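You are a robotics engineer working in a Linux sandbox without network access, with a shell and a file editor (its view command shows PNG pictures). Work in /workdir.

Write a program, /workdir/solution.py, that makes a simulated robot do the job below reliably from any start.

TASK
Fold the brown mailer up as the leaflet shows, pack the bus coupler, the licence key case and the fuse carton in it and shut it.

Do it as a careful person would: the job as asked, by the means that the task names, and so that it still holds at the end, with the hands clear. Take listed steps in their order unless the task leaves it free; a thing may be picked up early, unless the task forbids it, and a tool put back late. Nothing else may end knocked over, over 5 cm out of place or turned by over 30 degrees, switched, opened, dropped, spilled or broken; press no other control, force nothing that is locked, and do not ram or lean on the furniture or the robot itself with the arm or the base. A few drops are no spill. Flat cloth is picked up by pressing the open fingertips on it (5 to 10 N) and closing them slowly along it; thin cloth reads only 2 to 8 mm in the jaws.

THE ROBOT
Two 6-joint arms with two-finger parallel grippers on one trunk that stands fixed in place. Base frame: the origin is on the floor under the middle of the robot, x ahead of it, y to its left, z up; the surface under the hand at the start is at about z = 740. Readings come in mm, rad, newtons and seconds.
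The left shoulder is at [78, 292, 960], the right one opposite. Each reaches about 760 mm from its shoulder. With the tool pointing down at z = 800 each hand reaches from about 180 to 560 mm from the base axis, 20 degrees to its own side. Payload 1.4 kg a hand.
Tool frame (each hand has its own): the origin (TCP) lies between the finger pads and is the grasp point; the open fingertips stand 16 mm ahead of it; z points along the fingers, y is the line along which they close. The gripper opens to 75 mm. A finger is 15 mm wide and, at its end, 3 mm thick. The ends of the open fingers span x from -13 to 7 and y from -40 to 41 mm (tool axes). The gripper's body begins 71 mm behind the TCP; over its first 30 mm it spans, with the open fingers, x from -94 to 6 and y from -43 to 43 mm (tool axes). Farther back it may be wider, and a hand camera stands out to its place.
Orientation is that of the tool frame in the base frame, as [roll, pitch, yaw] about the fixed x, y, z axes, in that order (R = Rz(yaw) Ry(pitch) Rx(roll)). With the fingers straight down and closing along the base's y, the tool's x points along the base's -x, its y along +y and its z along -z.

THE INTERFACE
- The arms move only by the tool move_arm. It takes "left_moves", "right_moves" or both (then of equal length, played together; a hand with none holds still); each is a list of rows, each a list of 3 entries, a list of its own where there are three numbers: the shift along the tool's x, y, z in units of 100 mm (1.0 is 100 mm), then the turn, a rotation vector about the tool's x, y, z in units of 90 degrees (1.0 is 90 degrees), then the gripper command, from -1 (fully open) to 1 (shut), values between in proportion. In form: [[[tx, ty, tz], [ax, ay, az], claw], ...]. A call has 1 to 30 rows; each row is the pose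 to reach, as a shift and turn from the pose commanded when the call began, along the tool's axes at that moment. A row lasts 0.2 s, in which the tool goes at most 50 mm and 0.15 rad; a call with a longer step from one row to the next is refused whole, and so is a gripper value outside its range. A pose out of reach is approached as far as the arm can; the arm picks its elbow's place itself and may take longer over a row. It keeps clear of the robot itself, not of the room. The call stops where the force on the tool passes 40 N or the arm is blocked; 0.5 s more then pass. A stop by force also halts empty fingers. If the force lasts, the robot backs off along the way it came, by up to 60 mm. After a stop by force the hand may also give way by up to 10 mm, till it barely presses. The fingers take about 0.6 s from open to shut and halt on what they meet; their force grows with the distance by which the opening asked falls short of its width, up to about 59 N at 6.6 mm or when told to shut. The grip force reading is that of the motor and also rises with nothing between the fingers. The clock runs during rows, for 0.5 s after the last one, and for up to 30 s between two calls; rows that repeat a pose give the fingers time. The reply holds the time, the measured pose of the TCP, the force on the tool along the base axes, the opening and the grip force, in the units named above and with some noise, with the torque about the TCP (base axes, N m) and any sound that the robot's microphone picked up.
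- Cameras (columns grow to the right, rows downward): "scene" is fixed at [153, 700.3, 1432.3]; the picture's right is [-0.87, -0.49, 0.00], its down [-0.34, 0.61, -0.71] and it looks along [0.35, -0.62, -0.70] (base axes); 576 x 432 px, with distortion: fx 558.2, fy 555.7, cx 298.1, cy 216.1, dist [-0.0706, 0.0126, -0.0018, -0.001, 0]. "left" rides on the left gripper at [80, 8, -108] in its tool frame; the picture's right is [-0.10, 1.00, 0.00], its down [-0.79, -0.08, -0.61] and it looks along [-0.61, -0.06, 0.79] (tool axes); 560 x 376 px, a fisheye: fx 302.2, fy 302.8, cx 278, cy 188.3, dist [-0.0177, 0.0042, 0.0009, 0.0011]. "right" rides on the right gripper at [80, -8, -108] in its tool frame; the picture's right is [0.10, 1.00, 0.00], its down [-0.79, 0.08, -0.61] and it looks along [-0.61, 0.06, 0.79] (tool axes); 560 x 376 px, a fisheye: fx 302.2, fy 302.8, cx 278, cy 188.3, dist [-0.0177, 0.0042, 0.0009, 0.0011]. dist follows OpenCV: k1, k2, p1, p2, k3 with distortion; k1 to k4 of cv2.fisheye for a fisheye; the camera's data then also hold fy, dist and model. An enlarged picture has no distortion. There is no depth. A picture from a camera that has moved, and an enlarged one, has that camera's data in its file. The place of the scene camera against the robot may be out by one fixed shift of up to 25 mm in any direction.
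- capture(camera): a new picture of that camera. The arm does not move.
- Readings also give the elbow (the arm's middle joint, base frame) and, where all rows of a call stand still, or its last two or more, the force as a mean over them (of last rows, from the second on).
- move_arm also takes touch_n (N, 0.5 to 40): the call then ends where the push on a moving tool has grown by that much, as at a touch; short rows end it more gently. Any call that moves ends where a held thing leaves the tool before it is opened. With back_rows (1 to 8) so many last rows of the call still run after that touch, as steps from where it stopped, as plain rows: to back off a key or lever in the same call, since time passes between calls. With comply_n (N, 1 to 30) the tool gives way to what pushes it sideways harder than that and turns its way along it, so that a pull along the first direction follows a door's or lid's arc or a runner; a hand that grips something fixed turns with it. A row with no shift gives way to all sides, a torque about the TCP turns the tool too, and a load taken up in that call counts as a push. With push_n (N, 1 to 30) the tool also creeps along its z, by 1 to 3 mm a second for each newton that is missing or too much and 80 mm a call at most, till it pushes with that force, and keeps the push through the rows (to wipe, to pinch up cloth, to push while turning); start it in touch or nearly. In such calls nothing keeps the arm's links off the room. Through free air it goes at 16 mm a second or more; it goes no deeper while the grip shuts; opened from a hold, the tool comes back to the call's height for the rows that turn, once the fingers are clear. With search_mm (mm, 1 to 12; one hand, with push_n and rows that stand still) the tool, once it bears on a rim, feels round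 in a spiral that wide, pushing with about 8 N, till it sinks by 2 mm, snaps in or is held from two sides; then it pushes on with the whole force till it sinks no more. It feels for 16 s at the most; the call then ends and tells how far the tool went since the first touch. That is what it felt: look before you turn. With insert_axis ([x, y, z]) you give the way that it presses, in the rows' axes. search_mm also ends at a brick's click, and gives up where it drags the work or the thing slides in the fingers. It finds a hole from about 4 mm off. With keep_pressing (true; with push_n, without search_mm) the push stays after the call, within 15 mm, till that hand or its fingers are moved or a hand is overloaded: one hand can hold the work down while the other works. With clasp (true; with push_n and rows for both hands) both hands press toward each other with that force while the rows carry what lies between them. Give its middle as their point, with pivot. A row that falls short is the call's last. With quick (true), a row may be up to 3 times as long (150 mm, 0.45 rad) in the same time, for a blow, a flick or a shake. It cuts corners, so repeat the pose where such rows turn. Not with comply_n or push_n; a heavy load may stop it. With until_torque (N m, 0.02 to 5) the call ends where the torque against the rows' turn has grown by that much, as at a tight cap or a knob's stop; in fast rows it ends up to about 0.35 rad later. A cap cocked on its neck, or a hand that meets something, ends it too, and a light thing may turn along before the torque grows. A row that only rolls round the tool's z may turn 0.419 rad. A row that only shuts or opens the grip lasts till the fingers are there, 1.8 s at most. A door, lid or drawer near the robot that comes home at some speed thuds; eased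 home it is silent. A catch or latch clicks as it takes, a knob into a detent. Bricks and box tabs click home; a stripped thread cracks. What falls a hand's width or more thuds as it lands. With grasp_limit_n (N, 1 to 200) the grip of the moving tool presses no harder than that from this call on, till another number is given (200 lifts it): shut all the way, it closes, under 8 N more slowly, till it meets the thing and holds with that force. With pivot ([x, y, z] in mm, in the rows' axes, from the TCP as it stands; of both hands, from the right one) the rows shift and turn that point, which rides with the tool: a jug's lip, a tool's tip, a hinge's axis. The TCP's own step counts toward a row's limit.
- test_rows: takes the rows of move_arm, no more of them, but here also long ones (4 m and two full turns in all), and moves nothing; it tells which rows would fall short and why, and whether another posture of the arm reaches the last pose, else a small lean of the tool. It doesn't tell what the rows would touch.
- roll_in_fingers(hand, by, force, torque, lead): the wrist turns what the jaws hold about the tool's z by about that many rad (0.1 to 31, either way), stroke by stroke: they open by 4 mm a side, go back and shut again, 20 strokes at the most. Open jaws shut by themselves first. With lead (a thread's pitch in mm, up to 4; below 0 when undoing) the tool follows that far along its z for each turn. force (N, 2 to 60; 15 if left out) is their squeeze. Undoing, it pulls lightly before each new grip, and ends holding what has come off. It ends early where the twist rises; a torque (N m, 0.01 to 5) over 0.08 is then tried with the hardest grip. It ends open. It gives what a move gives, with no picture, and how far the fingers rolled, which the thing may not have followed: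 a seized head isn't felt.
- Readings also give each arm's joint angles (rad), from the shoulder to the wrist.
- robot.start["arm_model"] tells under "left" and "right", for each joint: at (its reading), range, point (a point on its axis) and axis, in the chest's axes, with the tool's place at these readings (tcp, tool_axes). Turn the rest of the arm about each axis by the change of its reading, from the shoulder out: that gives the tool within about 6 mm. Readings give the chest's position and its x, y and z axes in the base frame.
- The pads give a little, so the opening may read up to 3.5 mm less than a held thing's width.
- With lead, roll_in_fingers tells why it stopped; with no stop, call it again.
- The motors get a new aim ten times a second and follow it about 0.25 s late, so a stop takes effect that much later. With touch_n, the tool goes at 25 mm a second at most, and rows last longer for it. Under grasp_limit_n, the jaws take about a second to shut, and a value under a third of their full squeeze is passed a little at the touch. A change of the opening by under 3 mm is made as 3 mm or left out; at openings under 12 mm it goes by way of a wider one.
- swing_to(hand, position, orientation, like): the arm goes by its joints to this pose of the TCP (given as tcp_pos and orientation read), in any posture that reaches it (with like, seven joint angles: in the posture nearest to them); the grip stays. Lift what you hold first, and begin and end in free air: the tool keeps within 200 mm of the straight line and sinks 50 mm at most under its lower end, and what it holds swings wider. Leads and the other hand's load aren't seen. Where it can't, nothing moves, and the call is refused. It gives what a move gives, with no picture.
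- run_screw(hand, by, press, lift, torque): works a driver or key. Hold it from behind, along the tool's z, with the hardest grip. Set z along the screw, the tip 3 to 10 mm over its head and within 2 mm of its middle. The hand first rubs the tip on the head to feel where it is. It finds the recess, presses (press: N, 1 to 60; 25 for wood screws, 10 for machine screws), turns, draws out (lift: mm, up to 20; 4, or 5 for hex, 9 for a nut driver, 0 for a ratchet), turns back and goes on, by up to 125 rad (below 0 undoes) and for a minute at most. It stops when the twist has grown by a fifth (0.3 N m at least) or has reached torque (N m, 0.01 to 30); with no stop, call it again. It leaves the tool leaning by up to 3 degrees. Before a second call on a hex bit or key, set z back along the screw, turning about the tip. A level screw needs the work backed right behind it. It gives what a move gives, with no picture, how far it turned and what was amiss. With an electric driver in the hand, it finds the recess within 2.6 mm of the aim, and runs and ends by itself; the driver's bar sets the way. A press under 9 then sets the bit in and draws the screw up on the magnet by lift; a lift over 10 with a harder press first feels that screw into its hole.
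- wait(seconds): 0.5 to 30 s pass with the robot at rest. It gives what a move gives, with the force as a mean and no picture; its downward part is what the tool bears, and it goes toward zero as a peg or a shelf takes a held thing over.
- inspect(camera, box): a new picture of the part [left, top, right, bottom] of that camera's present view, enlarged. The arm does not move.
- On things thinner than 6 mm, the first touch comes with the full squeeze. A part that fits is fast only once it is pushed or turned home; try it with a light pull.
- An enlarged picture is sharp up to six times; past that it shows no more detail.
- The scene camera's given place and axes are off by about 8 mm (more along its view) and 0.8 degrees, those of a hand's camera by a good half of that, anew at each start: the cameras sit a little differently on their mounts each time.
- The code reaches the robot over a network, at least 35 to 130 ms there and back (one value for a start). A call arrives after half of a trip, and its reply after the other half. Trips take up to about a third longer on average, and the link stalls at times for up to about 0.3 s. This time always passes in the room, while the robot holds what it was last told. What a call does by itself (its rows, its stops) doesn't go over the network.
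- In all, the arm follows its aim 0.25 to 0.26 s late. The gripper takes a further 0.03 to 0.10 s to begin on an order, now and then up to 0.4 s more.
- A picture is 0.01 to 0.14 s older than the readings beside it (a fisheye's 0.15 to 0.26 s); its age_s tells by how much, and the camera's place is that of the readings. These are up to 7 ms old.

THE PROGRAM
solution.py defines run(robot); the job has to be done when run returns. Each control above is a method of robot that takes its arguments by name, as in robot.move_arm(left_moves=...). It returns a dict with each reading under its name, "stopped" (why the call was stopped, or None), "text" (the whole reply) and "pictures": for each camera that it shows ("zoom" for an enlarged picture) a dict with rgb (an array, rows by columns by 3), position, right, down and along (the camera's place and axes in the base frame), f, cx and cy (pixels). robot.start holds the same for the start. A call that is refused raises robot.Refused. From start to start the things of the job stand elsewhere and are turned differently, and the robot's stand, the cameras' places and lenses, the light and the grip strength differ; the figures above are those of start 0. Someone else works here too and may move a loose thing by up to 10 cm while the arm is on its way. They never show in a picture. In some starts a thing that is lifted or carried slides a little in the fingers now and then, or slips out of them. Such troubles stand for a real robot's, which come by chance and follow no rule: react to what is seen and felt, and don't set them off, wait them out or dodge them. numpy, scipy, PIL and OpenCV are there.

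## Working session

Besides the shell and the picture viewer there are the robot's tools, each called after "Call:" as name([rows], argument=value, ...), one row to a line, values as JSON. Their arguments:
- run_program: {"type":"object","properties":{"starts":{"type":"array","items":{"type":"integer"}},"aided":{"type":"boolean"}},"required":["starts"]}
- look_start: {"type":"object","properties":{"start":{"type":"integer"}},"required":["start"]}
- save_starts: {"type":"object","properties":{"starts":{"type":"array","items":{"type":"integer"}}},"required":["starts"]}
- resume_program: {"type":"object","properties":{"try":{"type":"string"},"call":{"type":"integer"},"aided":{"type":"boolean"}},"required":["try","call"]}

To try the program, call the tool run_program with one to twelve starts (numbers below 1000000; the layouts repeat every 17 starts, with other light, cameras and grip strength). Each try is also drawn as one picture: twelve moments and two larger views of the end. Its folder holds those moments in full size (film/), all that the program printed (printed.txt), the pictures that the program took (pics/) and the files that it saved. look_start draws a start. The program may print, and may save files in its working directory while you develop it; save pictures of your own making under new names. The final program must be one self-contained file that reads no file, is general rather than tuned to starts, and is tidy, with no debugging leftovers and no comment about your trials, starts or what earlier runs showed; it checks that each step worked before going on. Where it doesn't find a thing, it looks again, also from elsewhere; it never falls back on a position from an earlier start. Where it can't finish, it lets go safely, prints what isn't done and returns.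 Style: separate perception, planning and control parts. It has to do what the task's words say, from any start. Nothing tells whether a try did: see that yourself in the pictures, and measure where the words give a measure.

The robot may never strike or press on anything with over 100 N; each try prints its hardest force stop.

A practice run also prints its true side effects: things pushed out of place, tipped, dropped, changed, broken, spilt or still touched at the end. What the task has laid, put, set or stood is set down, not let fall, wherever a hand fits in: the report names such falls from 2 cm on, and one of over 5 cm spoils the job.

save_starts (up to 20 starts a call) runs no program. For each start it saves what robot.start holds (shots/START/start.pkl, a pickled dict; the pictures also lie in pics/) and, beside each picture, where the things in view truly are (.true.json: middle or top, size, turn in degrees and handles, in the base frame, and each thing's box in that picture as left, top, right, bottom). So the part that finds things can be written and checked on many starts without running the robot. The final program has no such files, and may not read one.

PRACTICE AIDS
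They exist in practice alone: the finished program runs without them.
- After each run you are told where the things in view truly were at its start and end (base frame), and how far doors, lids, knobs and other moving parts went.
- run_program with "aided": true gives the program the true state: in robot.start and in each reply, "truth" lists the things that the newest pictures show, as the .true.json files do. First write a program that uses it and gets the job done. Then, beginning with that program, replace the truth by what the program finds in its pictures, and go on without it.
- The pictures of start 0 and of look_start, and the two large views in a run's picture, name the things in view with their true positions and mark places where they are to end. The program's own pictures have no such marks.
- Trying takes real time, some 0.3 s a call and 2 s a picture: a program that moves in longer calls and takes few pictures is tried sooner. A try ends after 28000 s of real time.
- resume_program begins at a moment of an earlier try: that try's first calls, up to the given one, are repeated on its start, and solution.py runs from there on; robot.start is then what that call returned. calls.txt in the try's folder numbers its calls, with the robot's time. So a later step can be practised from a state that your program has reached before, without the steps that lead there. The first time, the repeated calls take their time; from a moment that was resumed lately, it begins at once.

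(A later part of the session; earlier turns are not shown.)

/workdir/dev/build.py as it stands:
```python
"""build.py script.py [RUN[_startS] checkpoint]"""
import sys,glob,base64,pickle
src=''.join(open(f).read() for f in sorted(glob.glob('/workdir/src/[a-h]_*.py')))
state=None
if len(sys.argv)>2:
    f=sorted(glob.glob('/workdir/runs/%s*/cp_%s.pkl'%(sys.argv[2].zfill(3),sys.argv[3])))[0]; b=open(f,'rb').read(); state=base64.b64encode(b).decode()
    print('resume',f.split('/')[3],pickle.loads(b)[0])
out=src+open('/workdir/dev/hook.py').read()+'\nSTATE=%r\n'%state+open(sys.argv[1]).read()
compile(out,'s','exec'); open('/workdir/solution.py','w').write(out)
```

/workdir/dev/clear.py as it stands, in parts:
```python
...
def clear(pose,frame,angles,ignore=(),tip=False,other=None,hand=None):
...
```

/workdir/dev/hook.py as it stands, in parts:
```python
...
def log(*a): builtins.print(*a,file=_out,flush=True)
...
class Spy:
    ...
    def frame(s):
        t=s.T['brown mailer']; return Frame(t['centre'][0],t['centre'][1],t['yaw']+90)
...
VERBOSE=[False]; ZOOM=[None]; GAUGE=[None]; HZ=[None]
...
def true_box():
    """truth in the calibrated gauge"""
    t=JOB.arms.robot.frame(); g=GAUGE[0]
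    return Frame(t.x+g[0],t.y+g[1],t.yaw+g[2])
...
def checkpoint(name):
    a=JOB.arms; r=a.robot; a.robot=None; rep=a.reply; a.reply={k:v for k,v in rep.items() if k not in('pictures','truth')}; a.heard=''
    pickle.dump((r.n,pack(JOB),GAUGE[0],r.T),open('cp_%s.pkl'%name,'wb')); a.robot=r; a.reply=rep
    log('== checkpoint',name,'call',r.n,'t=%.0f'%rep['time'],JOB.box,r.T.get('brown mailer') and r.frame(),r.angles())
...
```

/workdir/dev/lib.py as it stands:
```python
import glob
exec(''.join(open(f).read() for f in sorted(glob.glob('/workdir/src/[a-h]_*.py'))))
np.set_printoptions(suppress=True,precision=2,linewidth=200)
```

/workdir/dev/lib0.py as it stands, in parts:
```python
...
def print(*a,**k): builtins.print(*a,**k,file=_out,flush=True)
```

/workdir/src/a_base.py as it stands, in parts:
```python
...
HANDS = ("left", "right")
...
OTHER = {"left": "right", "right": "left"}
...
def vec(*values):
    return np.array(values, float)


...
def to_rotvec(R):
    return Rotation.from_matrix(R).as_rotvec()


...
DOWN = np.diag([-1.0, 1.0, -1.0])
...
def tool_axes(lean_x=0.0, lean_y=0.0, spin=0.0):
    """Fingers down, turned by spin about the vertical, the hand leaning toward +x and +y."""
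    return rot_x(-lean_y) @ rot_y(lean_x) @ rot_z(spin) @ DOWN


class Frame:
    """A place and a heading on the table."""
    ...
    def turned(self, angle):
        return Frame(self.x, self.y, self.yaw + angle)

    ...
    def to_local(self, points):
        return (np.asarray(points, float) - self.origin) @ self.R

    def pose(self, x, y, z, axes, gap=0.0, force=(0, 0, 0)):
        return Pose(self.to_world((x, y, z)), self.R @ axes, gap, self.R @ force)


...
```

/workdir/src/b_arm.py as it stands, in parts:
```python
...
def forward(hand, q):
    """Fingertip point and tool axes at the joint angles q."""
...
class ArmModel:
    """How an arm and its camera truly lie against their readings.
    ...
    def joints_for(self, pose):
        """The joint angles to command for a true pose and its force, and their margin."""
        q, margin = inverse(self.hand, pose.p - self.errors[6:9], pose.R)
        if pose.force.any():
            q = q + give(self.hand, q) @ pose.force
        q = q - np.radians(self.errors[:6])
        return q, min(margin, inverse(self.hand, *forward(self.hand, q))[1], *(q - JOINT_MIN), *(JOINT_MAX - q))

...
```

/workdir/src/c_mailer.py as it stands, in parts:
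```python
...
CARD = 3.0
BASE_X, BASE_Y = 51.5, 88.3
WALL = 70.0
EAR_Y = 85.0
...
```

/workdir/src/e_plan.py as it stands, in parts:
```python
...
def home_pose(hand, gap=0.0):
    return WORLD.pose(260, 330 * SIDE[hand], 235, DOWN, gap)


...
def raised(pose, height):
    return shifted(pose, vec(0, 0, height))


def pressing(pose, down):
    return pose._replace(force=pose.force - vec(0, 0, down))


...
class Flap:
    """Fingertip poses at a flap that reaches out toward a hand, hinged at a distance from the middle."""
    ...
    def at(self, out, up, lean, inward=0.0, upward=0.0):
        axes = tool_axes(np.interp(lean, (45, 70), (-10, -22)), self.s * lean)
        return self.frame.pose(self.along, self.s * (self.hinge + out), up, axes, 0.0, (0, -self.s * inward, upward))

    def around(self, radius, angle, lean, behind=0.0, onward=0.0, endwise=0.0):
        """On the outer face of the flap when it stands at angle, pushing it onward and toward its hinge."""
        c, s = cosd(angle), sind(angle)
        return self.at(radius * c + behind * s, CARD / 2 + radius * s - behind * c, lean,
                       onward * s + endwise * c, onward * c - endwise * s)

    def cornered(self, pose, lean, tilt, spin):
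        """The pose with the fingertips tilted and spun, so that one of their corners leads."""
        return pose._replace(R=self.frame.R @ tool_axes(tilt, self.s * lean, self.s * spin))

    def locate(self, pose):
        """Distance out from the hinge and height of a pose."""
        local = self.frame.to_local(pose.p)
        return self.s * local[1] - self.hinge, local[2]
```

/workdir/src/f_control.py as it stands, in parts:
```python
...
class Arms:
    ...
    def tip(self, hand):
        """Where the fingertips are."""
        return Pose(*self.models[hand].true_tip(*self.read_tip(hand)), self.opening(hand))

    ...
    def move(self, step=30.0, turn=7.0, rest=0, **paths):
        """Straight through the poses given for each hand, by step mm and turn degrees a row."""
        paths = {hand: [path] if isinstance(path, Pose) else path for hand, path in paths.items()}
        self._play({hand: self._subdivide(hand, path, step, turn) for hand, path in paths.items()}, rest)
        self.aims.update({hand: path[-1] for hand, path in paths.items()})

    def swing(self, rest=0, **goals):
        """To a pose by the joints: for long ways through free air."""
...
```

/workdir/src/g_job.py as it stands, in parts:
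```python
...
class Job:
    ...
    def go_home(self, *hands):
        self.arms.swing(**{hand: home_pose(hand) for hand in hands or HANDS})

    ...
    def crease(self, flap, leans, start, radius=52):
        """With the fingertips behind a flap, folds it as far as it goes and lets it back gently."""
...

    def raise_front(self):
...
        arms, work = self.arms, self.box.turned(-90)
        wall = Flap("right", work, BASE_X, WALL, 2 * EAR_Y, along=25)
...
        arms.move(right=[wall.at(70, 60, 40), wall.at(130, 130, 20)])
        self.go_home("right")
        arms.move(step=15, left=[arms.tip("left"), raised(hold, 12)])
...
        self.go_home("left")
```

```bash
cd /workdir
python3 - <<'EOF'
s=open('src/g_job.py').read()
i=s.index('    def raise_front(self')
s=s[:i]+'''    def raise_front(self):
        """Tips the blank back by its lid, so that the fingertips get under the short front wall."""
        arms, work = self.arms, self.box.turned(-90)
        wall = Flap("right", work, BASE_X, WALL, 2 * EAR_Y, along=25)
        way_in = [work.pose(-130, 250, 200, DOWN), work.pose(-130, 0, 200, DOWN)]
        before_lid, hold = work.pose(-20, 10, 185, DOWN), work.pose(-55, 12, CARD, tool_axes(-8, 0))
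        arms.swing(right=wall.at(WALL + 60, 80, 50))
        arms.move(left=[*way_in, before_lid], right=wall.at(WALL + 18, 8, 62))
        arms.move(step=14, left=work.pose(-20, 150, 185, DOWN))
        arms.move(step=15, right=wall.at(WALL - 28, 7, 62))
        arms.move(step=14, left=before_lid)
        arms.move(left=[work.pose(-60, 5, 110, tool_axes(-8)), raised(hold, 25)])
        arms.move(step=8, left=[hold, pressing(hold, 16)])
        arms.move(step=8, right=[wall.around(46, a, 62, 4, 1.5) for a in (25, 35, 45)])
        self.crease(wall, ((55, 90, 140), (62, 45, 55)), 55)
        arms.move(right=[wall.at(70, 60, 40), wall.at(130, 130, 20)])
        self.go_home("right")
        arms.move(step=15, left=[arms.tip("left"), raised(hold, 12)])
        arms.move(left=[work.pose(-80, 0, 100, tool_axes(-8)), *way_in[::-1]])
        self.go_home("left")
'''
open('src/g_job.py','w').write(s)
EOF
cd dev; cat > s2.py <<'EOF'
def script(job,spy):
    VERBOSE[0]=True; arms=job.arms; job.box=true_box()
    job.raise_front(); checkpoint('front')
EOF
python3 build.py s2.py 37 back
```

```text
resume 037_start4 105
```

Call:
resume_program(try="037_start4", call=105, aided=true)

```text
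start 4: the program ran to its end; ended at 224 s after 1 calls; force stops 0; side effects: none; picture: runs/041_start4/film.png
truly, at the start (base frame, mm): brown mailer middle [416.0, 20.0, 741.0], turned -101.0 degrees; bus coupler middle [386.0, -275.0, 748.0], turned 7.0 degrees; brown mailer inside top [420.0, 19.0, 743.0], turned -101.0 degrees; licence key case middle [608.0, -228.0, 748.0], turned -155.0 degrees; fuse carton middle [596.0, 397.0, 748.0], turned 22.0 degrees; brown mailer right front ear middle [311.0, -70.0, 741.0], turned to -0.0 degrees (shut 90.0, open 0.0); brown mailer right wall top middle [385.0, -140.0, 741.0], turned to -0.0 degrees (shut 90.0, open 0.0); brown mailer right inner wall middle [378.0, -177.0, 741.0], turned to -0.0 degrees (shut 90.0, open 0.0); brown mailer right outer wall middle [392.0, -102.0, 741.0], turned to -0.0 degrees (shut 90.0, open 0.0); brown mailer left front ear middle [353.0, 142.0, 741.0], turned to -0.0 degrees (shut 90.0, open 0.0); brown mailer front wall middle [331.0, 36.0, 741.0], turned to 0.0 degrees (shut 90.0, open 0.0); brown mailer right back ear middle [479.0, -102.0, 741.0], turned to 0.0 degrees (shut 90.0, open 0.0); brown mailer left outer wall middle [440.0, 141.0, 741.0], turned to -0.0 degrees (shut 90.0, open 0.0); brown mailer left wall top middle [447.0, 180.0, 741.0], turned to -0.0 degrees (shut 90.0, open 0.0); brown mailer back wall middle [502.0, 3.0, 741.0], turned to -0.0 degrees (shut 90.0, open 0.0); brown mailer left inner wall middle [454.0, 217.0, 741.0], turned to -0.0 degrees (shut 90.0, open 0.0)
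truly, at the end (base frame, mm): brown mailer middle [407.0, -3.0, 741.0], turned -6.0 degrees; bus coupler middle [386.0, -275.0, 748.0], turned 7.0 degrees; brown mailer inside top [407.0, 1.0, 743.0], turned -6.0 degrees; licence key case middle [608.0, -228.0, 748.0], turned -155.0 degrees; fuse carton middle [596.0, 397.0, 748.0], turned 22.0 degrees; brown mailer front wall middle [398.0, -90.0, 742.0], turned to 0.4 degrees (shut 90.0, open 0.0); brown mailer right front ear middle [505.0, -99.0, 742.0], turned to 0.2 degrees (shut 90.0, open 0.0); brown mailer left front ear middle [291.0, -78.0, 742.0], turned to 0.5 degrees (shut 90.0, open 0.0); brown mailer right outer wall middle [530.0, -16.0, 742.0], turned to 0.0 degrees (shut 90.0, open 0.0); brown mailer right wall top middle [569.0, -19.0, 742.0], turned to -0.0 degrees (shut 90.0, open 0.0); brown mailer back wall middle [412.0, 53.0, 777.0], turned to 81.8 degrees (shut 90.0, open 0.0); brown mailer left outer wall middle [283.0, 9.0, 742.0], turned to 0.0 degrees (shut 90.0, open 0.0); brown mailer lid middle [413.0, 64.0, 861.0], turned to 1.4 degrees (shut 90.0, open 0.0); brown mailer right back ear middle [519.0, 45.0, 775.0], turned to -6.9 degrees (shut 90.0, open 0.0); brown mailer right lid wing middle [516.0, 54.0, 861.0], turned to -0.8 degrees (shut 90.0, open 0.0); brown mailer right inner wall middle [606.0, -23.0, 742.0], turned to -0.0 degrees (shut 90.0, open 0.0)
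truly, parts that move: brown mailer right front ear turns from 90 (shut) to 0 (open) degrees: -0 at the start, -0 to 0.2 on the way, 0.2 at the end; brown mailer right wall top turns from 90 (shut) to 0 (open) degrees: -0 at the start, -0 to -0 on the way, -0 at the end; brown mailer right inner wall turns from 90 (shut) to 0 (open) degrees: -0 at the start, -0 to -0 on the way, -0 at the end; brown mailer right outer wall turns from 90 (shut) to 0 (open) degrees: -0 at the start, -0 to -0 on the way, 0 at the end; brown mailer left front ear turns from 90 (shut) to 0 (open) degrees: -0 at the start, -0 to 0.5 on the way, 0.5 at the end; brown mailer front wall turns from 90 (shut) to 0 (open) degrees: 0 at the start, 0 to 0.4 on the way, 0.4 at the end; brown mailer right back ear turns from 90 (shut) to 0 (open) degrees: 0 at the start, -6.9 to 0 on the way, -6.9 at the end; brown mailer left outer wall turns from 90 (shut) to 0 (open) degrees: -0 at the start, -0 to -0 on the way, 0 at the end
```

```bash
cd /workdir; cat runs/041_start4/out.txt | sed 's/lbe=-7//;s/rbe=-7//' | cut -c1-200
```

```text
106 r [-186  -24   82] d[-4  1  2] F[ 4.  -1.4 -2.2] | B=82  | [ 1 -4  1] 1
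][-1]) for h in HANDS if h in k}); return _move(self,*a,**k)
                                                                                                    ~~~~~^^^^^^^^^^^^^
  File "solution.py", line 649, in move
    self._play({hand: self._subdivide(hand, path, step, turn) for hand, path in paths.items()}, rest)
                      ~~~~~~~~~~~~~~~^^^^^^^^^^^^^^^^^^^^^^^^
  File "solution.py", line 683, in _subdivide
    first, last = (forward(hand, self._joints(hand, pose)) for pose in (start, end))
    ^^^^^^^^^^^
  File "solution.py", line 683, in <genexpr>
    first, last = (forward(hand, self._joints(hand, pose)) for pose in (start, end))
                                 ~~~~~~~~~~~~^^^^^^^^^^^^
  File "solution.py", line 676, in _joints
    raise Failure(f"the {hand} hand does not reach {np.round(pose.p)}")
<run_path>.Failure: the left hand does not reach [384.   9. 925.]
```

```bash
cd /workdir/dev; cat > dry.py <<'EOF'
# offline dry run of job steps: reach and (optionally) clearance
exec(open('/workdir/dev/lib.py').read()); exec(open('/workdir/dev/clear.py').read())
import pickle,inspect as _insp
class DryArms(Arms):
    def __init__(s):
        s.models={h:ArmModel(h) for h in HANDS}; s.aims={h:home_pose(h) for h in HANDS}
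        s.sent={h:forward(h,s.models[h].joints_for(s.aims[h])[0]) for h in HANDS}; s.heard=''; s.rows=0; s.calls=0; s.log=[]; s.low={}
    def read_tip(s,h): return s.sent[h]
    def tip(s,h): return s.aims[h]._replace(force=np.zeros(3))
    def opening(s,h): return s.aims[h].gap
    def push(s,h): return s.aims[h].force
    def wait(s,t): s.rows+=5*t
    def _joints(s,h,pose):
        q,m=s.models[h].joints_for(pose); cam=pose.p+pose.R@vec(80,0,-124)
        if m<0.1 or (cam[0]<190 and cam[2]<960):
            fr=[f for f in _insp.stack() if f.function not in('_joints','_subdivide','move','swing','<genexpr>','<dictcomp>')][0]
            k=(fr.function,fr.lineno,h); s.low[k]=min(s.low.get(k,(9,999))[0],round(m,2)),min(s.low.get(k,(9,999))[1],int(cam[0]) if cam[2]<960 else 999)
        return q
    def _play(s,rows,rest,**o):
        n=max(map(len,rows.values()))+rest; s.rows+=n; s.calls+=1
        fr=[f for f in _insp.stack() if f.function not in('_play','move','swing')][0]
        s.log.append((fr.function,fr.lineno,{h:s.aims[h] for h in HANDS},rows)); s.sent.update({h:p[-1][:2] for h,p in rows.items()})
def dry(box,steps,show=False,**attrs):
    j=object.__new__(Job); j.arms=DryArms(); j.box=box; j.__dict__.update(attrs)
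    for st in steps: getattr(j,st)() if isinstance(st,str) else st(j)
    print(box,'%.0fs'%(j.arms.rows*.2+j.arms.calls*.6),j.arms.low); return j
def sweep(j,angles,ignore=(),limit=15,every=2):
    for fn,ln,aims,rows in j.arms.log:
        for h,path in rows.items():
            oth=rows.get(OTHER[h]); res=[clear(p,j.box,angles,ignore,tip=True,other=oth[min(i,len(oth)-1)] if oth else aims[OTHER[h]]) for i,p in list(enumerate(path))[::-every]]
            a=min(res,key=lambda r:float(r.split()[0])); b=min(res,key=lambda r:float(r.split('hands')[1].split()[0]))
            if float(a.split()[0])<limit or float(b.split('hands')[1].split()[0])<limit: print(' ',fn,ln,h[0],a.split('|')[0],'|',b.split('|')[1])
EOF
cd ..; sed -i 's/before_lid, hold = work.pose(-20, 10, 185, DOWN)/before_lid, hold = work.pose(-20, 10, 185, tool_axes(-25))/; s/work.pose(-20, 150, 185, DOWN)/work.pose(-20, 150, 185, tool_axes(-25))/; s/work.pose(-130, 250, 200, DOWN), work.pose(-130, 0, 200, DOWN)/work.pose(-120, 250, 200, tool_axes(-10)), work.pose(-120, 0, 200, tool_axes(-10))/' src/g_job.py; cd dev; cat > t1.py <<'EOF'
exec(open('dry.py').read())
for b in [Frame(350,15,84),Frame(410,0,90),Frame(455,-15,96),Frame(455,15,84)]: j=dry(b,['raise_back','raise_front'])
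j=dry(Frame(410,0,90),['raise_front']); sweep(j,dict(back=83),('front','front ear'))
EOF
python3 t1.py
```

```text
(350.0, 15.0, 84.0 deg) 93s {('raise_front', 902, 'left'): (np.float64(0.73), 174)}
(410.0, 0.0, 90.0 deg) 93s {}
(455.0, -15.0, 96.0 deg) 95s {}
(455.0, 15.0, 84.0 deg) 96s {}
(410.0, 0.0, 90.0 deg) 45s {}
  raise_front 892 l   -1 tip-tuck table 196  |  hands 233 tip-body
  raise_front 894 l   -1 finger30-tuck table 196  |  hands 183 tip-body
  raise_front 895 l   11 body-lid table 41  |  hands 118 finger36-tip
  raise_front 896 l   -1 body-left wing table -22  |  hands 90 body-tip
  crease 862 r   -1 finger15-base table -3  |  hands 17 body-body
  crease 864 r   -1 tip-base table 8  |  hands 18 body-body
  raise_front 901 l   -1 tip-base table 6  |  hands 281 body-body
```

```bash
cd /workdir/dev; python3 build.py s2.py 37 back
```

```text
resume 037_start4 105
```

Call:
resume_program(try="037_start4", call=105, aided=true)

```text
start 4: the program ran to its end; ended at 267 s after 16 calls; force stops 0; side effects: none; picture: runs/042_start4/film.png
truly, at the start (base frame, mm): brown mailer middle [416.0, 20.0, 741.0], turned -101.0 degrees; bus coupler middle [386.0, -275.0, 748.0], turned 7.0 degrees; brown mailer inside top [420.0, 19.0, 743.0], turned -101.0 degrees; licence key case middle [608.0, -228.0, 748.0], turned -155.0 degrees; fuse carton middle [596.0, 397.0, 748.0], turned 22.0 degrees; brown mailer right front ear middle [311.0, -70.0, 741.0], turned to -0.0 degrees (shut 90.0, open 0.0); brown mailer right wall top middle [385.0, -140.0, 741.0], turned to -0.0 degrees (shut 90.0, open 0.0); brown mailer right inner wall middle [378.0, -177.0, 741.0], turned to -0.0 degrees (shut 90.0, open 0.0); brown mailer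 right outer wall middle [392.0, -102.0, 741.0], turned to -0.0 degrees (shut 90.0, open 0.0); brown mailer left front ear middle [353.0, 142.0, 741.0], turned to -0.0 degrees (shut 90.0, open 0.0); brown mailer front wall middle [331.0, 36.0, 741.0], turned to 0.0 degrees (shut 90.0, open 0.0); brown mailer right back ear middle [479.0, -102.0, 741.0], turned to 0.0 degrees (shut 90.0, open 0.0); brown mailer left outer wall middle [440.0, 141.0, 741.0], turned to -0.0 degrees (shut 90.0, open 0.0); brown mailer left wall top middle [447.0, 180.0, 741.0], turned to -0.0 degrees (shut 90.0, open 0.0); brown mailer back wall middle [502.0, 3.0, 741.0], turned to -0.0 degrees (shut 90.0, open 0.0); brown mailer left inner wall middle [454.0, 217.0, 741.0], turned to -0.0 degrees (shut 90.0, open 0.0)
truly, at the end (base frame, mm): brown mailer middle [407.0, 27.0, 741.0], turned 7.0 degrees; bus coupler middle [386.0, -275.0, 748.0], turned 7.0 degrees; brown mailer inside top [407.0, 31.0, 743.0], turned 7.0 degrees; fuse carton middle [596.0, 397.0, 748.0], turned 22.0 degrees; brown mailer tuck flap middle [393.0, 146.0, 932.0], turned to -0.1 degrees (shut 90.0, open 0.0); brown mailer left lid wing middle [294.0, 107.0, 854.0], turned to 0.1 degrees (shut 90.0, open 0.0); brown mailer lid middle [396.0, 120.0, 855.0], turned to 1.4 degrees (shut 90.0, open 0.0); earplugs middle [352.0, -510.0, 762.0], turned -90.0 degrees; brown mailer left back ear middle [293.0, 80.0, 772.0], turned to -6.9 degrees (shut 90.0, open 0.0); brown mailer right lid wing middle [498.0, 132.0, 854.0], turned to -0.7 degrees (shut 90.0, open 0.0); brown mailer back wall middle [400.0, 91.0, 775.0], turned to 69.3 degrees (shut 90.0, open 0.0); brown mailer left front ear middle [309.0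, -63.0, 763.0], turned to 0.5 degrees (shut 90.0, open 0.0); folded blue t-shirt middle [546.0, -462.0, 771.0], turned -89.0 degrees; brown mailer front wall middle [417.0, -51.0, 764.0], turned to 39.0 degrees (shut 90.0, open 0.0); folded blue t-shirt middle [548.0, -458.0, 750.0], turned -91.0 degrees; brown mailer right back ear middle [506.0, 106.0, 772.0], turned to -6.9 degrees (shut 90.0, open 0.0)
truly, parts that move: brown mailer right front ear turns from 90 (shut) to 0 (open) degrees: -0 at the start, -0 to 0.2 on the way, 0.2 at the end; brown mailer right wall top turns from 90 (shut) to 0 (open) degrees: -0 at the start, -0 to -0 on the way, -0 at the end; brown mailer right inner wall turns from 90 (shut) to 0 (open) degrees: -0 at the start, -0 to -0 on the way, -0 at the end; brown mailer right outer wall turns from 90 (shut) to 0 (open) degrees: -0 at the start, -0 to -0 on the way, 0 at the end; brown mailer left front ear turns from 90 (shut) to 0 (open) degrees: -0 at the start, -0 to 0.5 on the way, 0.5 at the end; brown mailer front wall turns from 90 (shut) to 0 (open) degrees: 0 at the start, 0 to 61.3 on the way, 39 at the end; brown mailer right back ear turns from 90 (shut) to 0 (open) degrees: 0 at the start, -6.9 to 0 on the way, -6.9 at the end; brown mailer left outer wall turns from 90 (shut) to 0 (open) degrees: -0 at the start, -0 to 0.7 on the way, 0.1 at the end
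```

```bash
cd /workdir; cat runs/042_start4/out.txt | sed 's/lbe=-7//;s/rbe=-7//' | cut -c1-200
```

```text
106 r [-186  -24   82] d[-4  1  2] F[ 4.  -1.4 -2.2] | B=82  | [ 1 -4  1] 1
107 l [  9  23 187] d[-1  3  2] F[-0.1 -0.4 -1.1] r [-140  -27    8] d[-1 -2  0] F[-0.1  0.5  0.6] | B=82  | [ 1 -4  1] 1
108 l [149  20 183] d[-1  0 -2] F[-0.   0.5  1.2] | B=68  | [ 2 -3  9] 1 tilt 8
109 r [-94 -26   8] d[ 0 -1  1] F[ 0.5 -0.  -0.2] | B=69 | [ 9 -3  9] 2 tilt 8
110 l [ 11  19 187] d[ 1 -1  2] F[ 0.1 -0.4 -0.7] | B=69 | [ 9 -3  9] 2 tilt 8
111 l [ 9 53 31] d[-3 -2  3] F[-0.3 -0.1 -1.1] | B=69  | [ 9 -3  9] 1 tilt 8
112 l [10 55  2] d[-2  0 -1] F[ -0.1   0.4 -15.2] | B=68 F=16  | [10 -3  1] 2
113 r [-92 -24  22] d[ -5   1 -10] F[1.7 0.3 3. ] | B=68 F=29  | [ 9 -3  1] 2
114 r [-19 -28   3] d[-18  -3 -12] F[ 8.7 -0.2 -5.6] | B=69 F=61  | [32 -1  1] 14
116 r [-75 -26  47] d[ 1 -1  0] F[-1.1  0.2  0.8] | B=69 F=39   | [31  0  1] 14
117 r [-182  -24  126] d[ 0  1 -4] F[-0.9  0.2  1.7] | B=69 F=39   | [31  0  1] 14
118 r [-340  104  234] d[ 0 -1 -1] F[-0.1  0.   0.9] | B=69 F=39   | [31  0  1] 14
119 l [14 58  9] d[ 2  3 -6] F[-0.2 -0.2  2.1] | B=69 F=39   | [31  0  1] 14
120 l [253 118 199] d[ 3 -2 -1] F[-0.3  0.   0.4] | B=69   | [31  0  1] 14
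121 l [313 180 233] d[-2  0 -2] F[ 0.1 -0.1  2.2] | B=69 F=39  | [31  0  1] 14
== checkpoint front call 121 t=267 (403.1, -3.4, 83.4 deg) (407.0, 27.0, 97.0 deg) B=69 F=39 
```

```bash
cd /workdir/dev; cat > s3.py <<'EOF'
def script(job,spy):
    arms=job.arms; job.box=true_box(); work = job.box.turned(-90)
    hold = work.pose(-25, 14, CARD, tool_axes(-10, 0))
    arms.move(left=[work.pose(-120, 250, 200, tool_axes(-10)), work.pose(-120, 0, 200, tool_axes(-10)), work.pose(-60, 10, 100, tool_axes(-10)), raised(hold, 12)])
    arms.move(step=10, left=[hold, pressing(hold, 25)])
    flap = Flap("right", work, BASE_X, WALL,170,-20)
    def F(): return spy.T['brown mailer front wall']['now']
    def on(a,f=0): return flap.around(56,a,np.interp(a,(55,90,140),(62,45,55)),4,f)
    arms.swing(right=flap.at(130,80,50)); arms.move(right=[flap.at(85,20,62),on(28)])
    checkpoint('under')
    def M():
        o,u=flap.locate(arms.tip('right')); f=work.R.T@arms.push('right'); return (f[1]*u+f[2]*o)
    rest=39
    for top,holds in [(60,[0]),(80,[0,5]),(100,[0,5]),(120,[0,5,15]),(135,[0,5]),(150,[0,5])]:
      for h in holds:
        arms.move(step=14,right=[on(a,3*np.clip((a-rest)/30,0,1)) for a in range(int(rest),top+1,5)]+[on(top,3)]); m=F(); mm=M()
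        if h: arms.wait(h)
        m2=F(); mm2=M()
        arms.move(step=10,right=[on(a,2*np.clip((a-rest-15)/40,0,1)) for a in np.linspace(top,max(rest-12,30),16)]); rest=F(); 
        log(top,h,'%.1f M%.0f  %.1f M%.0f -> %.1f M%.0f'%(m,mm,m2,mm2,rest,M()),np.round(job.box.to_local(spy.T['brown mailer']['centre'])))
    arms.wait(20); log(F())
    checkpoint('creased')
EOF
python3 build.py s3.py 42 front
```

```text
resume 042_start4 121
```

Call:
resume_program(try="042_start4", call=121, aided=true)

```text
start 4: the program ran to its end; ended at 430 s after 35 calls; force stops 0; side effects: parcel box is still touched; picture: runs/043_start4/film.png
truly, at the start (base frame, mm): brown mailer middle [416.0, 20.0, 741.0], turned -101.0 degrees; bus coupler middle [386.0, -275.0, 748.0], turned 7.0 degrees; brown mailer inside top [420.0, 19.0, 743.0], turned -101.0 degrees; licence key case middle [608.0, -228.0, 748.0], turned -155.0 degrees; fuse carton middle [596.0, 397.0, 748.0], turned 22.0 degrees; brown mailer right front ear middle [311.0, -70.0, 741.0], turned to -0.0 degrees (shut 90.0, open 0.0); brown mailer right wall top middle [385.0, -140.0, 741.0], turned to -0.0 degrees (shut 90.0, open 0.0); brown mailer right inner wall middle [378.0, -177.0, 741.0], turned to -0.0 degrees (shut 90.0, open 0.0); brown mailer right outer wall middle [392.0, -102.0, 741.0], turned to -0.0 degrees (shut 90.0, open 0.0); brown mailer left front ear middle [353.0, 142.0, 741.0], turned to -0.0 degrees (shut 90.0, open 0.0); brown mailer front wall middle [331.0, 36.0, 741.0], turned to 0.0 degrees (shut 90.0, open 0.0); brown mailer right back ear middle [479.0, -102.0, 741.0], turned to 0.0 degrees (shut 90.0, open 0.0); brown mailer left outer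 wall middle [440.0, 141.0, 741.0], turned to -0.0 degrees (shut 90.0, open 0.0); brown mailer left wall top middle [447.0, 180.0, 741.0], turned to -0.0 degrees (shut 90.0, open 0.0); brown mailer back wall middle [502.0, 3.0, 741.0], turned to -0.0 degrees (shut 90.0, open 0.0); brown mailer left inner wall middle [454.0, 217.0, 741.0], turned to -0.0 degrees (shut 90.0, open 0.0)
truly, at the end (base frame, mm): brown mailer middle [407.0, 28.0, 741.0], turned 7.0 degrees; bus coupler middle [386.0, -275.0, 748.0], turned 7.0 degrees; brown mailer inside top [407.0, 32.0, 743.0], turned 7.0 degrees; licence key case middle [608.0, -228.0, 748.0], turned -155.0 degrees; fuse carton middle [596.0, 397.0, 748.0], turned 22.0 degrees; brown mailer front wall middle [414.0, -30.0, 776.0], turned to 79.2 degrees (shut 90.0, open 0.0); brown mailer back wall middle [399.0, 92.0, 775.0], turned to 69.3 degrees (shut 90.0, open 0.0); brown mailer left front ear middle [307.0, -42.0, 775.0], turned to -0.0 degrees (shut 90.0, open 0.0); brown mailer left back ear middle [292.0, 81.0, 772.0], turned to -6.7 degrees (shut 90.0, open 0.0); brown mailer left outer wall middle [284.0, 13.0, 742.0], turned to 0.1 degrees (shut 90.0, open 0.0); brown mailer lid middle [396.0, 120.0, 855.0], turned to 1.5 degrees (shut 90.0, open 0.0); brown mailer right front ear middle [521.0, -17.0, 775.0], turned to 0.0 degrees (shut 90.0, open 0.0); brown mailer left wall top middle [245.0, 9.0, 742.0], turned to -0.0 degrees (shut 90.0, open 0.0); brown mailer left lid wing middle [294.0, 108.0, 854.0], turned to 0.1 degrees (shut 90.0, open 0.0); brown mailer right back ear middle [506.0, 106.0, 772.0], turned to -6.7 degrees (shut 90.0, open 0.0); brown mailer right outer wall middle [530.0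, 43.0, 742.0], turned to 0.0 degrees (shut 90.0, open 0.0)
truly, parts that move: brown mailer right front ear turns from 90 (shut) to 0 (open) degrees: -0 at the start, -0 to 0.2 on the way, 0 at the end; brown mailer right wall top turns from 90 (shut) to 0 (open) degrees: -0 at the start, -0 to -0 on the way, -0 at the end; brown mailer right inner wall turns from 90 (shut) to 0 (open) degrees: -0 at the start, -0 to -0 on the way, -0 at the end; brown mailer right outer wall turns from 90 (shut) to 0 (open) degrees: -0 at the start, -0 to -0 on the way, 0 at the end; brown mailer left front ear turns from 90 (shut) to 0 (open) degrees: -0 at the start, -0 to 0.5 on the way, -0 at the end; brown mailer front wall turns from 90 (shut) to 0 (open) degrees: 0 at the start, 0 to 133.6 on the way, 79.2 at the end; brown mailer right back ear turns from 90 (shut) to 0 (open) degrees: 0 at the start, -6.9 to 0 on the way, -6.7 at the end; brown mailer left outer wall turns from 90 (shut) to 0 (open) degrees: -0 at the start, -0 to 0.7 on the way, 0.1 at the end
```

```bash
cd /workdir; cat runs/043_start4/out.txt | cut -c1-200
```

```text
== checkpoint under call 125 t=279 (403.1, 26.6, 96.4 deg) (407.0, 27.0, 97.0 deg) B=69 F=39 lbe=-7 rbe=-7
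60 0 60.7 M104  60.7 M104 -> 39.0 M10 [-0. -4.  1.]
80 0 76.2 M157  76.2 M157 -> 39.4 M4 [-0. -4.  1.]
80 5 75.7 M180  75.9 M176 -> 40.2 M6 [-0. -4.  1.]
100 0 94.8 M285  94.8 M285 -> 47.6 M-1 [-0. -4.  1.]
100 5 96.4 M206  96.5 M200 -> 55.0 M27 [-0. -4.  1.]
120 0 116.1 M241  116.1 M241 -> 61.4 M42 [-0. -4.  1.]
120 5 116.3 M280  116.7 M256 -> 67.8 M56 [-0. -4.  1.]
120 15 117.8 M199  118.1 M176 -> 69.4 M23 [ 1. -4.  1.]
135 0 133.1 M205  133.1 M205 -> 73.8 M15 [ 1. -4.  1.]
135 5 132.3 M252  132.3 M251 -> 77.7 M0 [ 1. -4.  1.]
150 0 133.5 M799  133.5 M799 -> 78.5 M28 [ 1. -4.  1.]
150 5 133.6 M796  133.6 M810 -> 79.2 M50 [ 1. -4.  1.]
79.2
== checkpoint creased call 156 t=430 (403.1, 26.6, 96.4 deg) (407.0, 28.0, 97.0 deg) B=69 F=79 lbe=-7 rbe=-7
```

```bash
cd /workdir
cd dev; cat > s3.py <<'EOF'
def script(job,spy):
    arms=job.arms; hand='right'; end=WALL; hold=arms.aims['left']
    def trial(push,ax,along=30,down=6):
        flap = Flap("right", true_box().turned(-90), BASE_X, WALL,170,along)
        def loc(): return flap.locate(arms.tip(hand))
        def beside(out, up, inward=0.0, upward=0.0): return flap.cornered(flap.at(end + out, up, 3, inward, upward), *ax)
        arms.move(**{hand: beside(12, 12)})
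        arms.move(step=8, **{hand: beside(12, -1, upward=-5)})
        table = loc()[1]
        arms.move(step=6, **{hand: [beside(12, table,0,-2), beside(2, table, push,-2), beside(2, table, push, -down)]})
        edge = loc()[0]
        P=lambda up: raised(flap.cornered(flap.around(edge, np.degrees(np.arcsin(up / end)), 0, 1.5, up*.04, push),*ax), table)
        arms.move(step=6,turn=6,**{hand:[P(z) for z in (0,4,8,12,16,19)]}); o,u=loc()
        out='%.1f(e%.0f o%.0f u%.0f)'%(spy.T['brown mailer front wall']['now'],edge,o-edge,u-table)
        arms.move(turn=8.4,**{hand:[P(8),P(0),beside(14,3)]})
        return out
    arms.move(left=hold._replace(force=vec(0,0,-20)))
    for ax in [(-2,0,0),(-6,0,0),(-10,0,0),(-15,0,0),(-8,-8,0),(-8,8,0)]:
        log(ax,*[trial(p,ax,a) for p,a in [(2.6,-30),(3.2,-42),(3.2,-22),(4.2,-35)]])
EOF
python3 build.py s3.py 38 held
```

```text
resume 038_start4 108
```

Call:
resume_program(try="038_start4", call=108, aided=true)

```text
start 4: the program ran to its end; ended at 308 s after 49 calls; force stops 0; side effects: parcel box is still touched; picture: runs/044_start4/film.png
truly, at the start (base frame, mm): brown mailer middle [416.0, 20.0, 741.0], turned -101.0 degrees; bus coupler middle [386.0, -275.0, 748.0], turned 7.0 degrees; brown mailer inside top [420.0, 19.0, 743.0], turned -101.0 degrees; licence key case middle [608.0, -228.0, 748.0], turned -155.0 degrees; fuse carton middle [596.0, 397.0, 748.0], turned 22.0 degrees; brown mailer right front ear middle [311.0, -70.0, 741.0], turned to -0.0 degrees (shut 90.0, open 0.0); brown mailer right wall top middle [385.0, -140.0, 741.0], turned to -0.0 degrees (shut 90.0, open 0.0); brown mailer right inner wall middle [378.0, -177.0, 741.0], turned to -0.0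 degrees (shut 90.0, open 0.0); brown mailer right outer wall middle [392.0, -102.0, 741.0], turned to -0.0 degrees (shut 90.0, open 0.0); brown mailer left front ear middle [353.0, 142.0, 741.0], turned to -0.0 degrees (shut 90.0, open 0.0); brown mailer front wall middle [331.0, 36.0, 741.0], turned to 0.0 degrees (shut 90.0, open 0.0); brown mailer right back ear middle [479.0, -102.0, 741.0], turned to 0.0 degrees (shut 90.0, open 0.0); brown mailer left outer wall middle [440.0, 141.0, 741.0], turned to -0.0 degrees (shut 90.0, open 0.0); brown mailer left wall top middle [447.0, 180.0, 741.0], turned to -0.0 degrees (shut 90.0, open 0.0); brown mailer back wall middle [502.0, 3.0, 741.0], turned to -0.0 degrees (shut 90.0, open 0.0); brown mailer left inner wall middle [454.0, 217.0, 741.0], turned to -0.0 degrees (shut 90.0, open 0.0)
truly, at the end (base frame, mm): brown mailer middle [406.0, -3.0, 741.0], turned -6.0 degrees; bus coupler middle [386.0, -275.0, 748.0], turned 7.0 degrees; brown mailer inside top [407.0, 1.0, 743.0], turned -6.0 degrees; licence key case middle [608.0, -228.0, 748.0], turned -155.0 degrees; fuse carton middle [596.0, 397.0, 748.0], turned 22.0 degrees; brown mailer front wall middle [398.0, -89.0, 742.0], turned to 0.1 degrees (shut 90.0, open 0.0); brown mailer left outer wall middle [283.0, 9.0, 742.0], turned to 0.1 degrees (shut 90.0, open 0.0); brown mailer left back ear middle [305.0, 67.0, 775.0], turned to -6.8 degrees (shut 90.0, open 0.0); brown mailer back wall middle [412.0, 54.0, 777.0], turned to 81.4 degrees (shut 90.0, open 0.0); brown mailer left front ear middle [291.0, -77.0, 742.0], turned to 0.4 degrees (shut 90.0, open 0.0); brown mailer left wall top middle [244.0, 13.0, 742.0], turned to 0.0 degrees (shut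 90.0, open 0.0); brown mailer left lid wing middle [311.0, 75.0, 860.0], turned to 0.1 degrees (shut 90.0, open 0.0); brown mailer lid middle [413.0, 65.0, 861.0], turned to 1.5 degrees (shut 90.0, open 0.0); brown mailer left inner wall middle [207.0, 17.0, 742.0], turned to -0.0 degrees (shut 90.0, open 0.0); brown mailer right back ear middle [519.0, 45.0, 775.0], turned to -6.8 degrees (shut 90.0, open 0.0); brown mailer right outer wall middle [530.0, -15.0, 742.0], turned to 0.1 degrees (shut 90.0, open 0.0)
truly, parts that move: brown mailer right front ear turns from 90 (shut) to 0 (open) degrees: -0 at the start, -0 to 0.3 on the way, 0.3 at the end; brown mailer right wall top turns from 90 (shut) to 0 (open) degrees: -0 at the start, -0 to -0 on the way, -0 at the end; brown mailer right inner wall turns from 90 (shut) to 0 (open) degrees: -0 at the start, -0 to -0 on the way, -0 at the end; brown mailer right outer wall turns from 90 (shut) to 0 (open) degrees: -0 at the start, -0 to 0.1 on the way, 0.1 at the end; brown mailer left front ear turns from 90 (shut) to 0 (open) degrees: -0 at the start, -0 to 0.5 on the way, 0.4 at the end; brown mailer front wall turns from 90 (shut) to 0 (open) degrees: 0 at the start, 0 to 10.9 on the way, 0.1 at the end; brown mailer right back ear turns from 90 (shut) to 0 (open) degrees: 0 at the start, -6.9 to 0 on the way, -6.8 at the end; brown mailer left outer wall turns from 90 (shut) to 0 (open) degrees: -0 at the start, -0 to 0.1 on the way, 0.1 at the end
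```

```bash
cd /workdir; cat runs/044_start4/out.txt | cut -c1-200
```

```text
(-2, 0, 0) 0.1(e74 o-12 u18) 0.0(e74 o-11 u17) 9.0(e73 o-1 u13) 10.9(e73 o-2 u14)
(-6, 0, 0) 1.3(e74 o-15 u19) 0.0(e73 o-8 u13) 0.0(e73 o-11 u14) 10.9(e73 o-2 u15)
~~^^^^^^^^^^^^^^^^^^^^^^^^^^^^^^^^^^^^^^^^^^^^^^^^^^^^^^^^^^^^^^^^^^^^^^^^^^^^^^^^^^^^^^^^^^^^^^^^^^^^^^
  File "solution.py", line 940, in spy_move
    WANT.update({h:(k[h] if isinstance(k[h],Pose) else k[h][-1]) for h in HANDS if h in k}); return _move(self,*a,**k)
                                                                                                    ~~~~~^^^^^^^^^^^^^
  File "solution.py", line 649, in move
    self._play({hand: self._subdivide(hand, path, step, turn) for hand, path in paths.items()}, rest)
    ~~~~~~~~~~^^^^^^^^^^^^^^^^^^^^^^^^^^^^^^^^^^^^^^^^^^^^^^^^^^^^^^^^^^^^^^^^^^^^^^^^^^^^^^^^^^^^^^^
  File "solution.py", line 945, in spy_play
    try: _play(self,rows,rest,**o)
         ~~~~~^^^^^^^^^^^^^^^^^^^^
  File "solution.py", line 705, in _play
    raise Stopped(self.reply["stopped"] or "a pose was out of reach")
<run_path>.Stopped: a pose was out of reach
```

```bash
cd /workdir/dev; python3 - <<'EOF'
s=open('s3.py').read()
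i=s.index("    arms.move(left=hold")
s=s[:i]+'''    arms.move(left=hold._replace(force=vec(0,0,-27)))
    for ax in [(3,0,0),(-2,0,0),(8,0,0),(3,10,-10)]:
        log(ax,*[trial(p,ax,a) for p,a in [(4.2,-30),(5,-42),(5,-22),(6,-35),(7,-30)]])
'''
open('s3.py','w').write(s)
EOF
python3 build.py s3.py 38 held
```

```text
resume 038_start4 108
```

Call:
resume_program(try="038_start4", call=108, aided=true)

```text
start 4: the program ran to its end; ended at 318 s after 50 calls; force stops 0; side effects: parcel box is still touched; parcel box front is still touched; picture: runs/045_start4/film.png
truly, at the start (base frame, mm): brown mailer middle [416.0, 20.0, 741.0], turned -101.0 degrees; bus coupler middle [386.0, -275.0, 748.0], turned 7.0 degrees; brown mailer inside top [420.0, 19.0, 743.0], turned -101.0 degrees; licence key case middle [608.0, -228.0, 748.0], turned -155.0 degrees; fuse carton middle [596.0, 397.0, 748.0], turned 22.0 degrees; brown mailer right front ear middle [311.0, -70.0, 741.0], turned to -0.0 degrees (shut 90.0, open 0.0); brown mailer right wall top middle [385.0, -140.0, 741.0], turned to -0.0 degrees (shut 90.0, open 0.0); brown mailer right inner wall middle [378.0, -177.0, 741.0], turned to -0.0 degrees (shut 90.0, open 0.0); brown mailer right outer wall middle [392.0, -102.0, 741.0], turned to -0.0 degrees (shut 90.0, open 0.0); brown mailer left front ear middle [353.0, 142.0, 741.0], turned to -0.0 degrees (shut 90.0, open 0.0); brown mailer front wall middle [331.0, 36.0, 741.0], turned to 0.0 degrees (shut 90.0, open 0.0); brown mailer right back ear middle [479.0, -102.0, 741.0], turned to 0.0 degrees (shut 90.0, open 0.0); brown mailer left outer wall middle [440.0, 141.0, 741.0], turned to -0.0 degrees (shut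 90.0, open 0.0); brown mailer left wall top middle [447.0, 180.0, 741.0], turned to -0.0 degrees (shut 90.0, open 0.0); brown mailer back wall middle [502.0, 3.0, 741.0], turned to -0.0 degrees (shut 90.0, open 0.0); brown mailer left inner wall middle [454.0, 217.0, 741.0], turned to -0.0 degrees (shut 90.0, open 0.0)
truly, at the end (base frame, mm): brown mailer middle [407.0, -2.0, 741.0], turned -6.0 degrees; bus coupler middle [386.0, -275.0, 748.0], turned 7.0 degrees; brown mailer inside top [407.0, 2.0, 743.0], turned -6.0 degrees; licence key case middle [608.0, -228.0, 748.0], turned -155.0 degrees; fuse carton middle [596.0, 397.0, 748.0], turned 22.0 degrees; brown mailer front wall middle [398.0, -88.0, 745.0], turned to 6.3 degrees (shut 90.0, open 0.0); brown mailer left outer wall middle [283.0, 10.0, 742.0], turned to 0.1 degrees (shut 90.0, open 0.0); brown mailer left back ear middle [305.0, 67.0, 775.0], turned to -6.8 degrees (shut 90.0, open 0.0); brown mailer back wall middle [412.0, 54.0, 777.0], turned to 81.3 degrees (shut 90.0, open 0.0); brown mailer left front ear middle [291.0, -77.0, 745.0], turned to 0.4 degrees (shut 90.0, open 0.0); brown mailer left wall top middle [244.0, 14.0, 742.0], turned to 0.0 degrees (shut 90.0, open 0.0); brown mailer left lid wing middle [311.0, 76.0, 860.0], turned to 0.1 degrees (shut 90.0, open 0.0); brown mailer lid middle [413.0, 66.0, 861.0], turned to 1.5 degrees (shut 90.0, open 0.0); brown mailer left inner wall middle [207.0, 17.0, 742.0], turned to -0.0 degrees (shut 90.0, open 0.0); brown mailer right back ear middle [519.0, 46.0, 775.0], turned to -6.8 degrees (shut 90.0, open 0.0); brown mailer right outer wall middle [530.0, -15.0, 742.0], turned to 0.2 degrees (shut 90.0, open 0.0)
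truly, parts that move: brown mailer right front ear turns from 90 (shut) to 0 (open) degrees: -0 at the start, -0 to 0.2 on the way, 0.2 at the end; brown mailer right wall top turns from 90 (shut) to 0 (open) degrees: -0 at the start, -0 to -0 on the way, -0 at the end; brown mailer right inner wall turns from 90 (shut) to 0 (open) degrees: -0 at the start, -0 to -0 on the way, -0 at the end; brown mailer right outer wall turns from 90 (shut) to 0 (open) degrees: -0 at the start, -0 to 0.2 on the way, 0.2 at the end; brown mailer left front ear turns from 90 (shut) to 0 (open) degrees: -0 at the start, -0 to 0.5 on the way, 0.4 at the end; brown mailer front wall turns from 90 (shut) to 0 (open) degrees: 0 at the start, 0 to 10.9 on the way, 6.3 at the end; brown mailer right back ear turns from 90 (shut) to 0 (open) degrees: 0 at the start, -6.9 to 0 on the way, -6.8 at the end; brown mailer left outer wall turns from 90 (shut) to 0 (open) degrees: -0 at the start, -0 to 0.1 on the way, 0.1 at the end
```

```bash
cd /workdir; cat runs/045_start4/out.txt | cut -c1-200
```

```text
(3, 0, 0) 0.4(e73 o-21 u22) 0.4(e73 o-25 u24) 0.5(e72 o-26 u22) 0.1(e72 o-31 u22) 0.0(e72 o-29 u17)
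in (0,4,8,12,16,19)]}); o,u=loc()
    ~~~~~~~~~^^^^^^^^^^^^^^^^^^^^^^^^^^^^^^^^^^^^^^^^^^^^^^^^^^^^^^^^^
  File "solution.py", line 940, in spy_move
    WANT.update({h:(k[h] if isinstance(k[h],Pose) else k[h][-1]) for h in HANDS if h in k}); return _move(self,*a,**k)
                                                                                                    ~~~~~^^^^^^^^^^^^^
  File "solution.py", line 649, in move
    self._play({hand: self._subdivide(hand, path, step, turn) for hand, path in paths.items()}, rest)
    ~~~~~~~~~~^^^^^^^^^^^^^^^^^^^^^^^^^^^^^^^^^^^^^^^^^^^^^^^^^^^^^^^^^^^^^^^^^^^^^^^^^^^^^^^^^^^^^^^
  File "solution.py", line 945, in spy_play
    try: _play(self,rows,rest,**o)
         ~~~~~^^^^^^^^^^^^^^^^^^^^
  File "solution.py", line 705, in _play
    raise Stopped(self.reply["stopped"] or "a pose was out of reach")
<run_path>.Stopped: a pose was out of reach
```

```bash
cd /workdir/dev; cat > s3.py <<'EOF'
def script(job,spy):
    arms=job.arms; hand='right'; end=WALL; hold=arms.aims['left']
    arms.move(left=hold._replace(force=vec(0,0,-22)))
    for push,ax in [(3.2,(3,0,0))]:
        flap = Flap("right", true_box().turned(-90), BASE_X, WALL,170,28)
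        def loc(): return flap.locate(arms.tip(hand))
        def beside(out, up, inward=0.0, upward=0.0): return flap.cornered(flap.at(end + out, up, 3, inward, upward), *ax)
        def pic(n): spy.inspect(camera=hand,box=[254,140,302,188]); log(n,np.array(loc()),spy.T['brown mailer front wall']['now'],flap.frame.R.T@arms.push(hand),np.degrees(to_rotvec(beside(0,0).R.T@arms.tip(hand).R)))
        arms.move(**{hand: beside(12, 12)})
        arms.move(step=8, **{hand: beside(6, -1, upward=-5)}); pic('table')
        table = loc()[1]
        arms.move(step=6, **{hand: [beside(6, table,0,-2), beside(2, table, push,-2)]}); pic('touch')
        arms.move(step=6, **{hand: beside(2, table, push,-6)}); pic('press')
        edge = loc()[0]
        P=lambda up: raised(flap.cornered(flap.around(edge, np.degrees(np.arcsin(up / end)), 0, 1.5, up*.04, push),*ax), table)
        for z in (0,3,5,7,9,11): arms.move(step=6,**{hand:P(z)}); pic(z)
EOF
python3 build.py s3.py 38 held
```

```text
resume 038_start4 108
```

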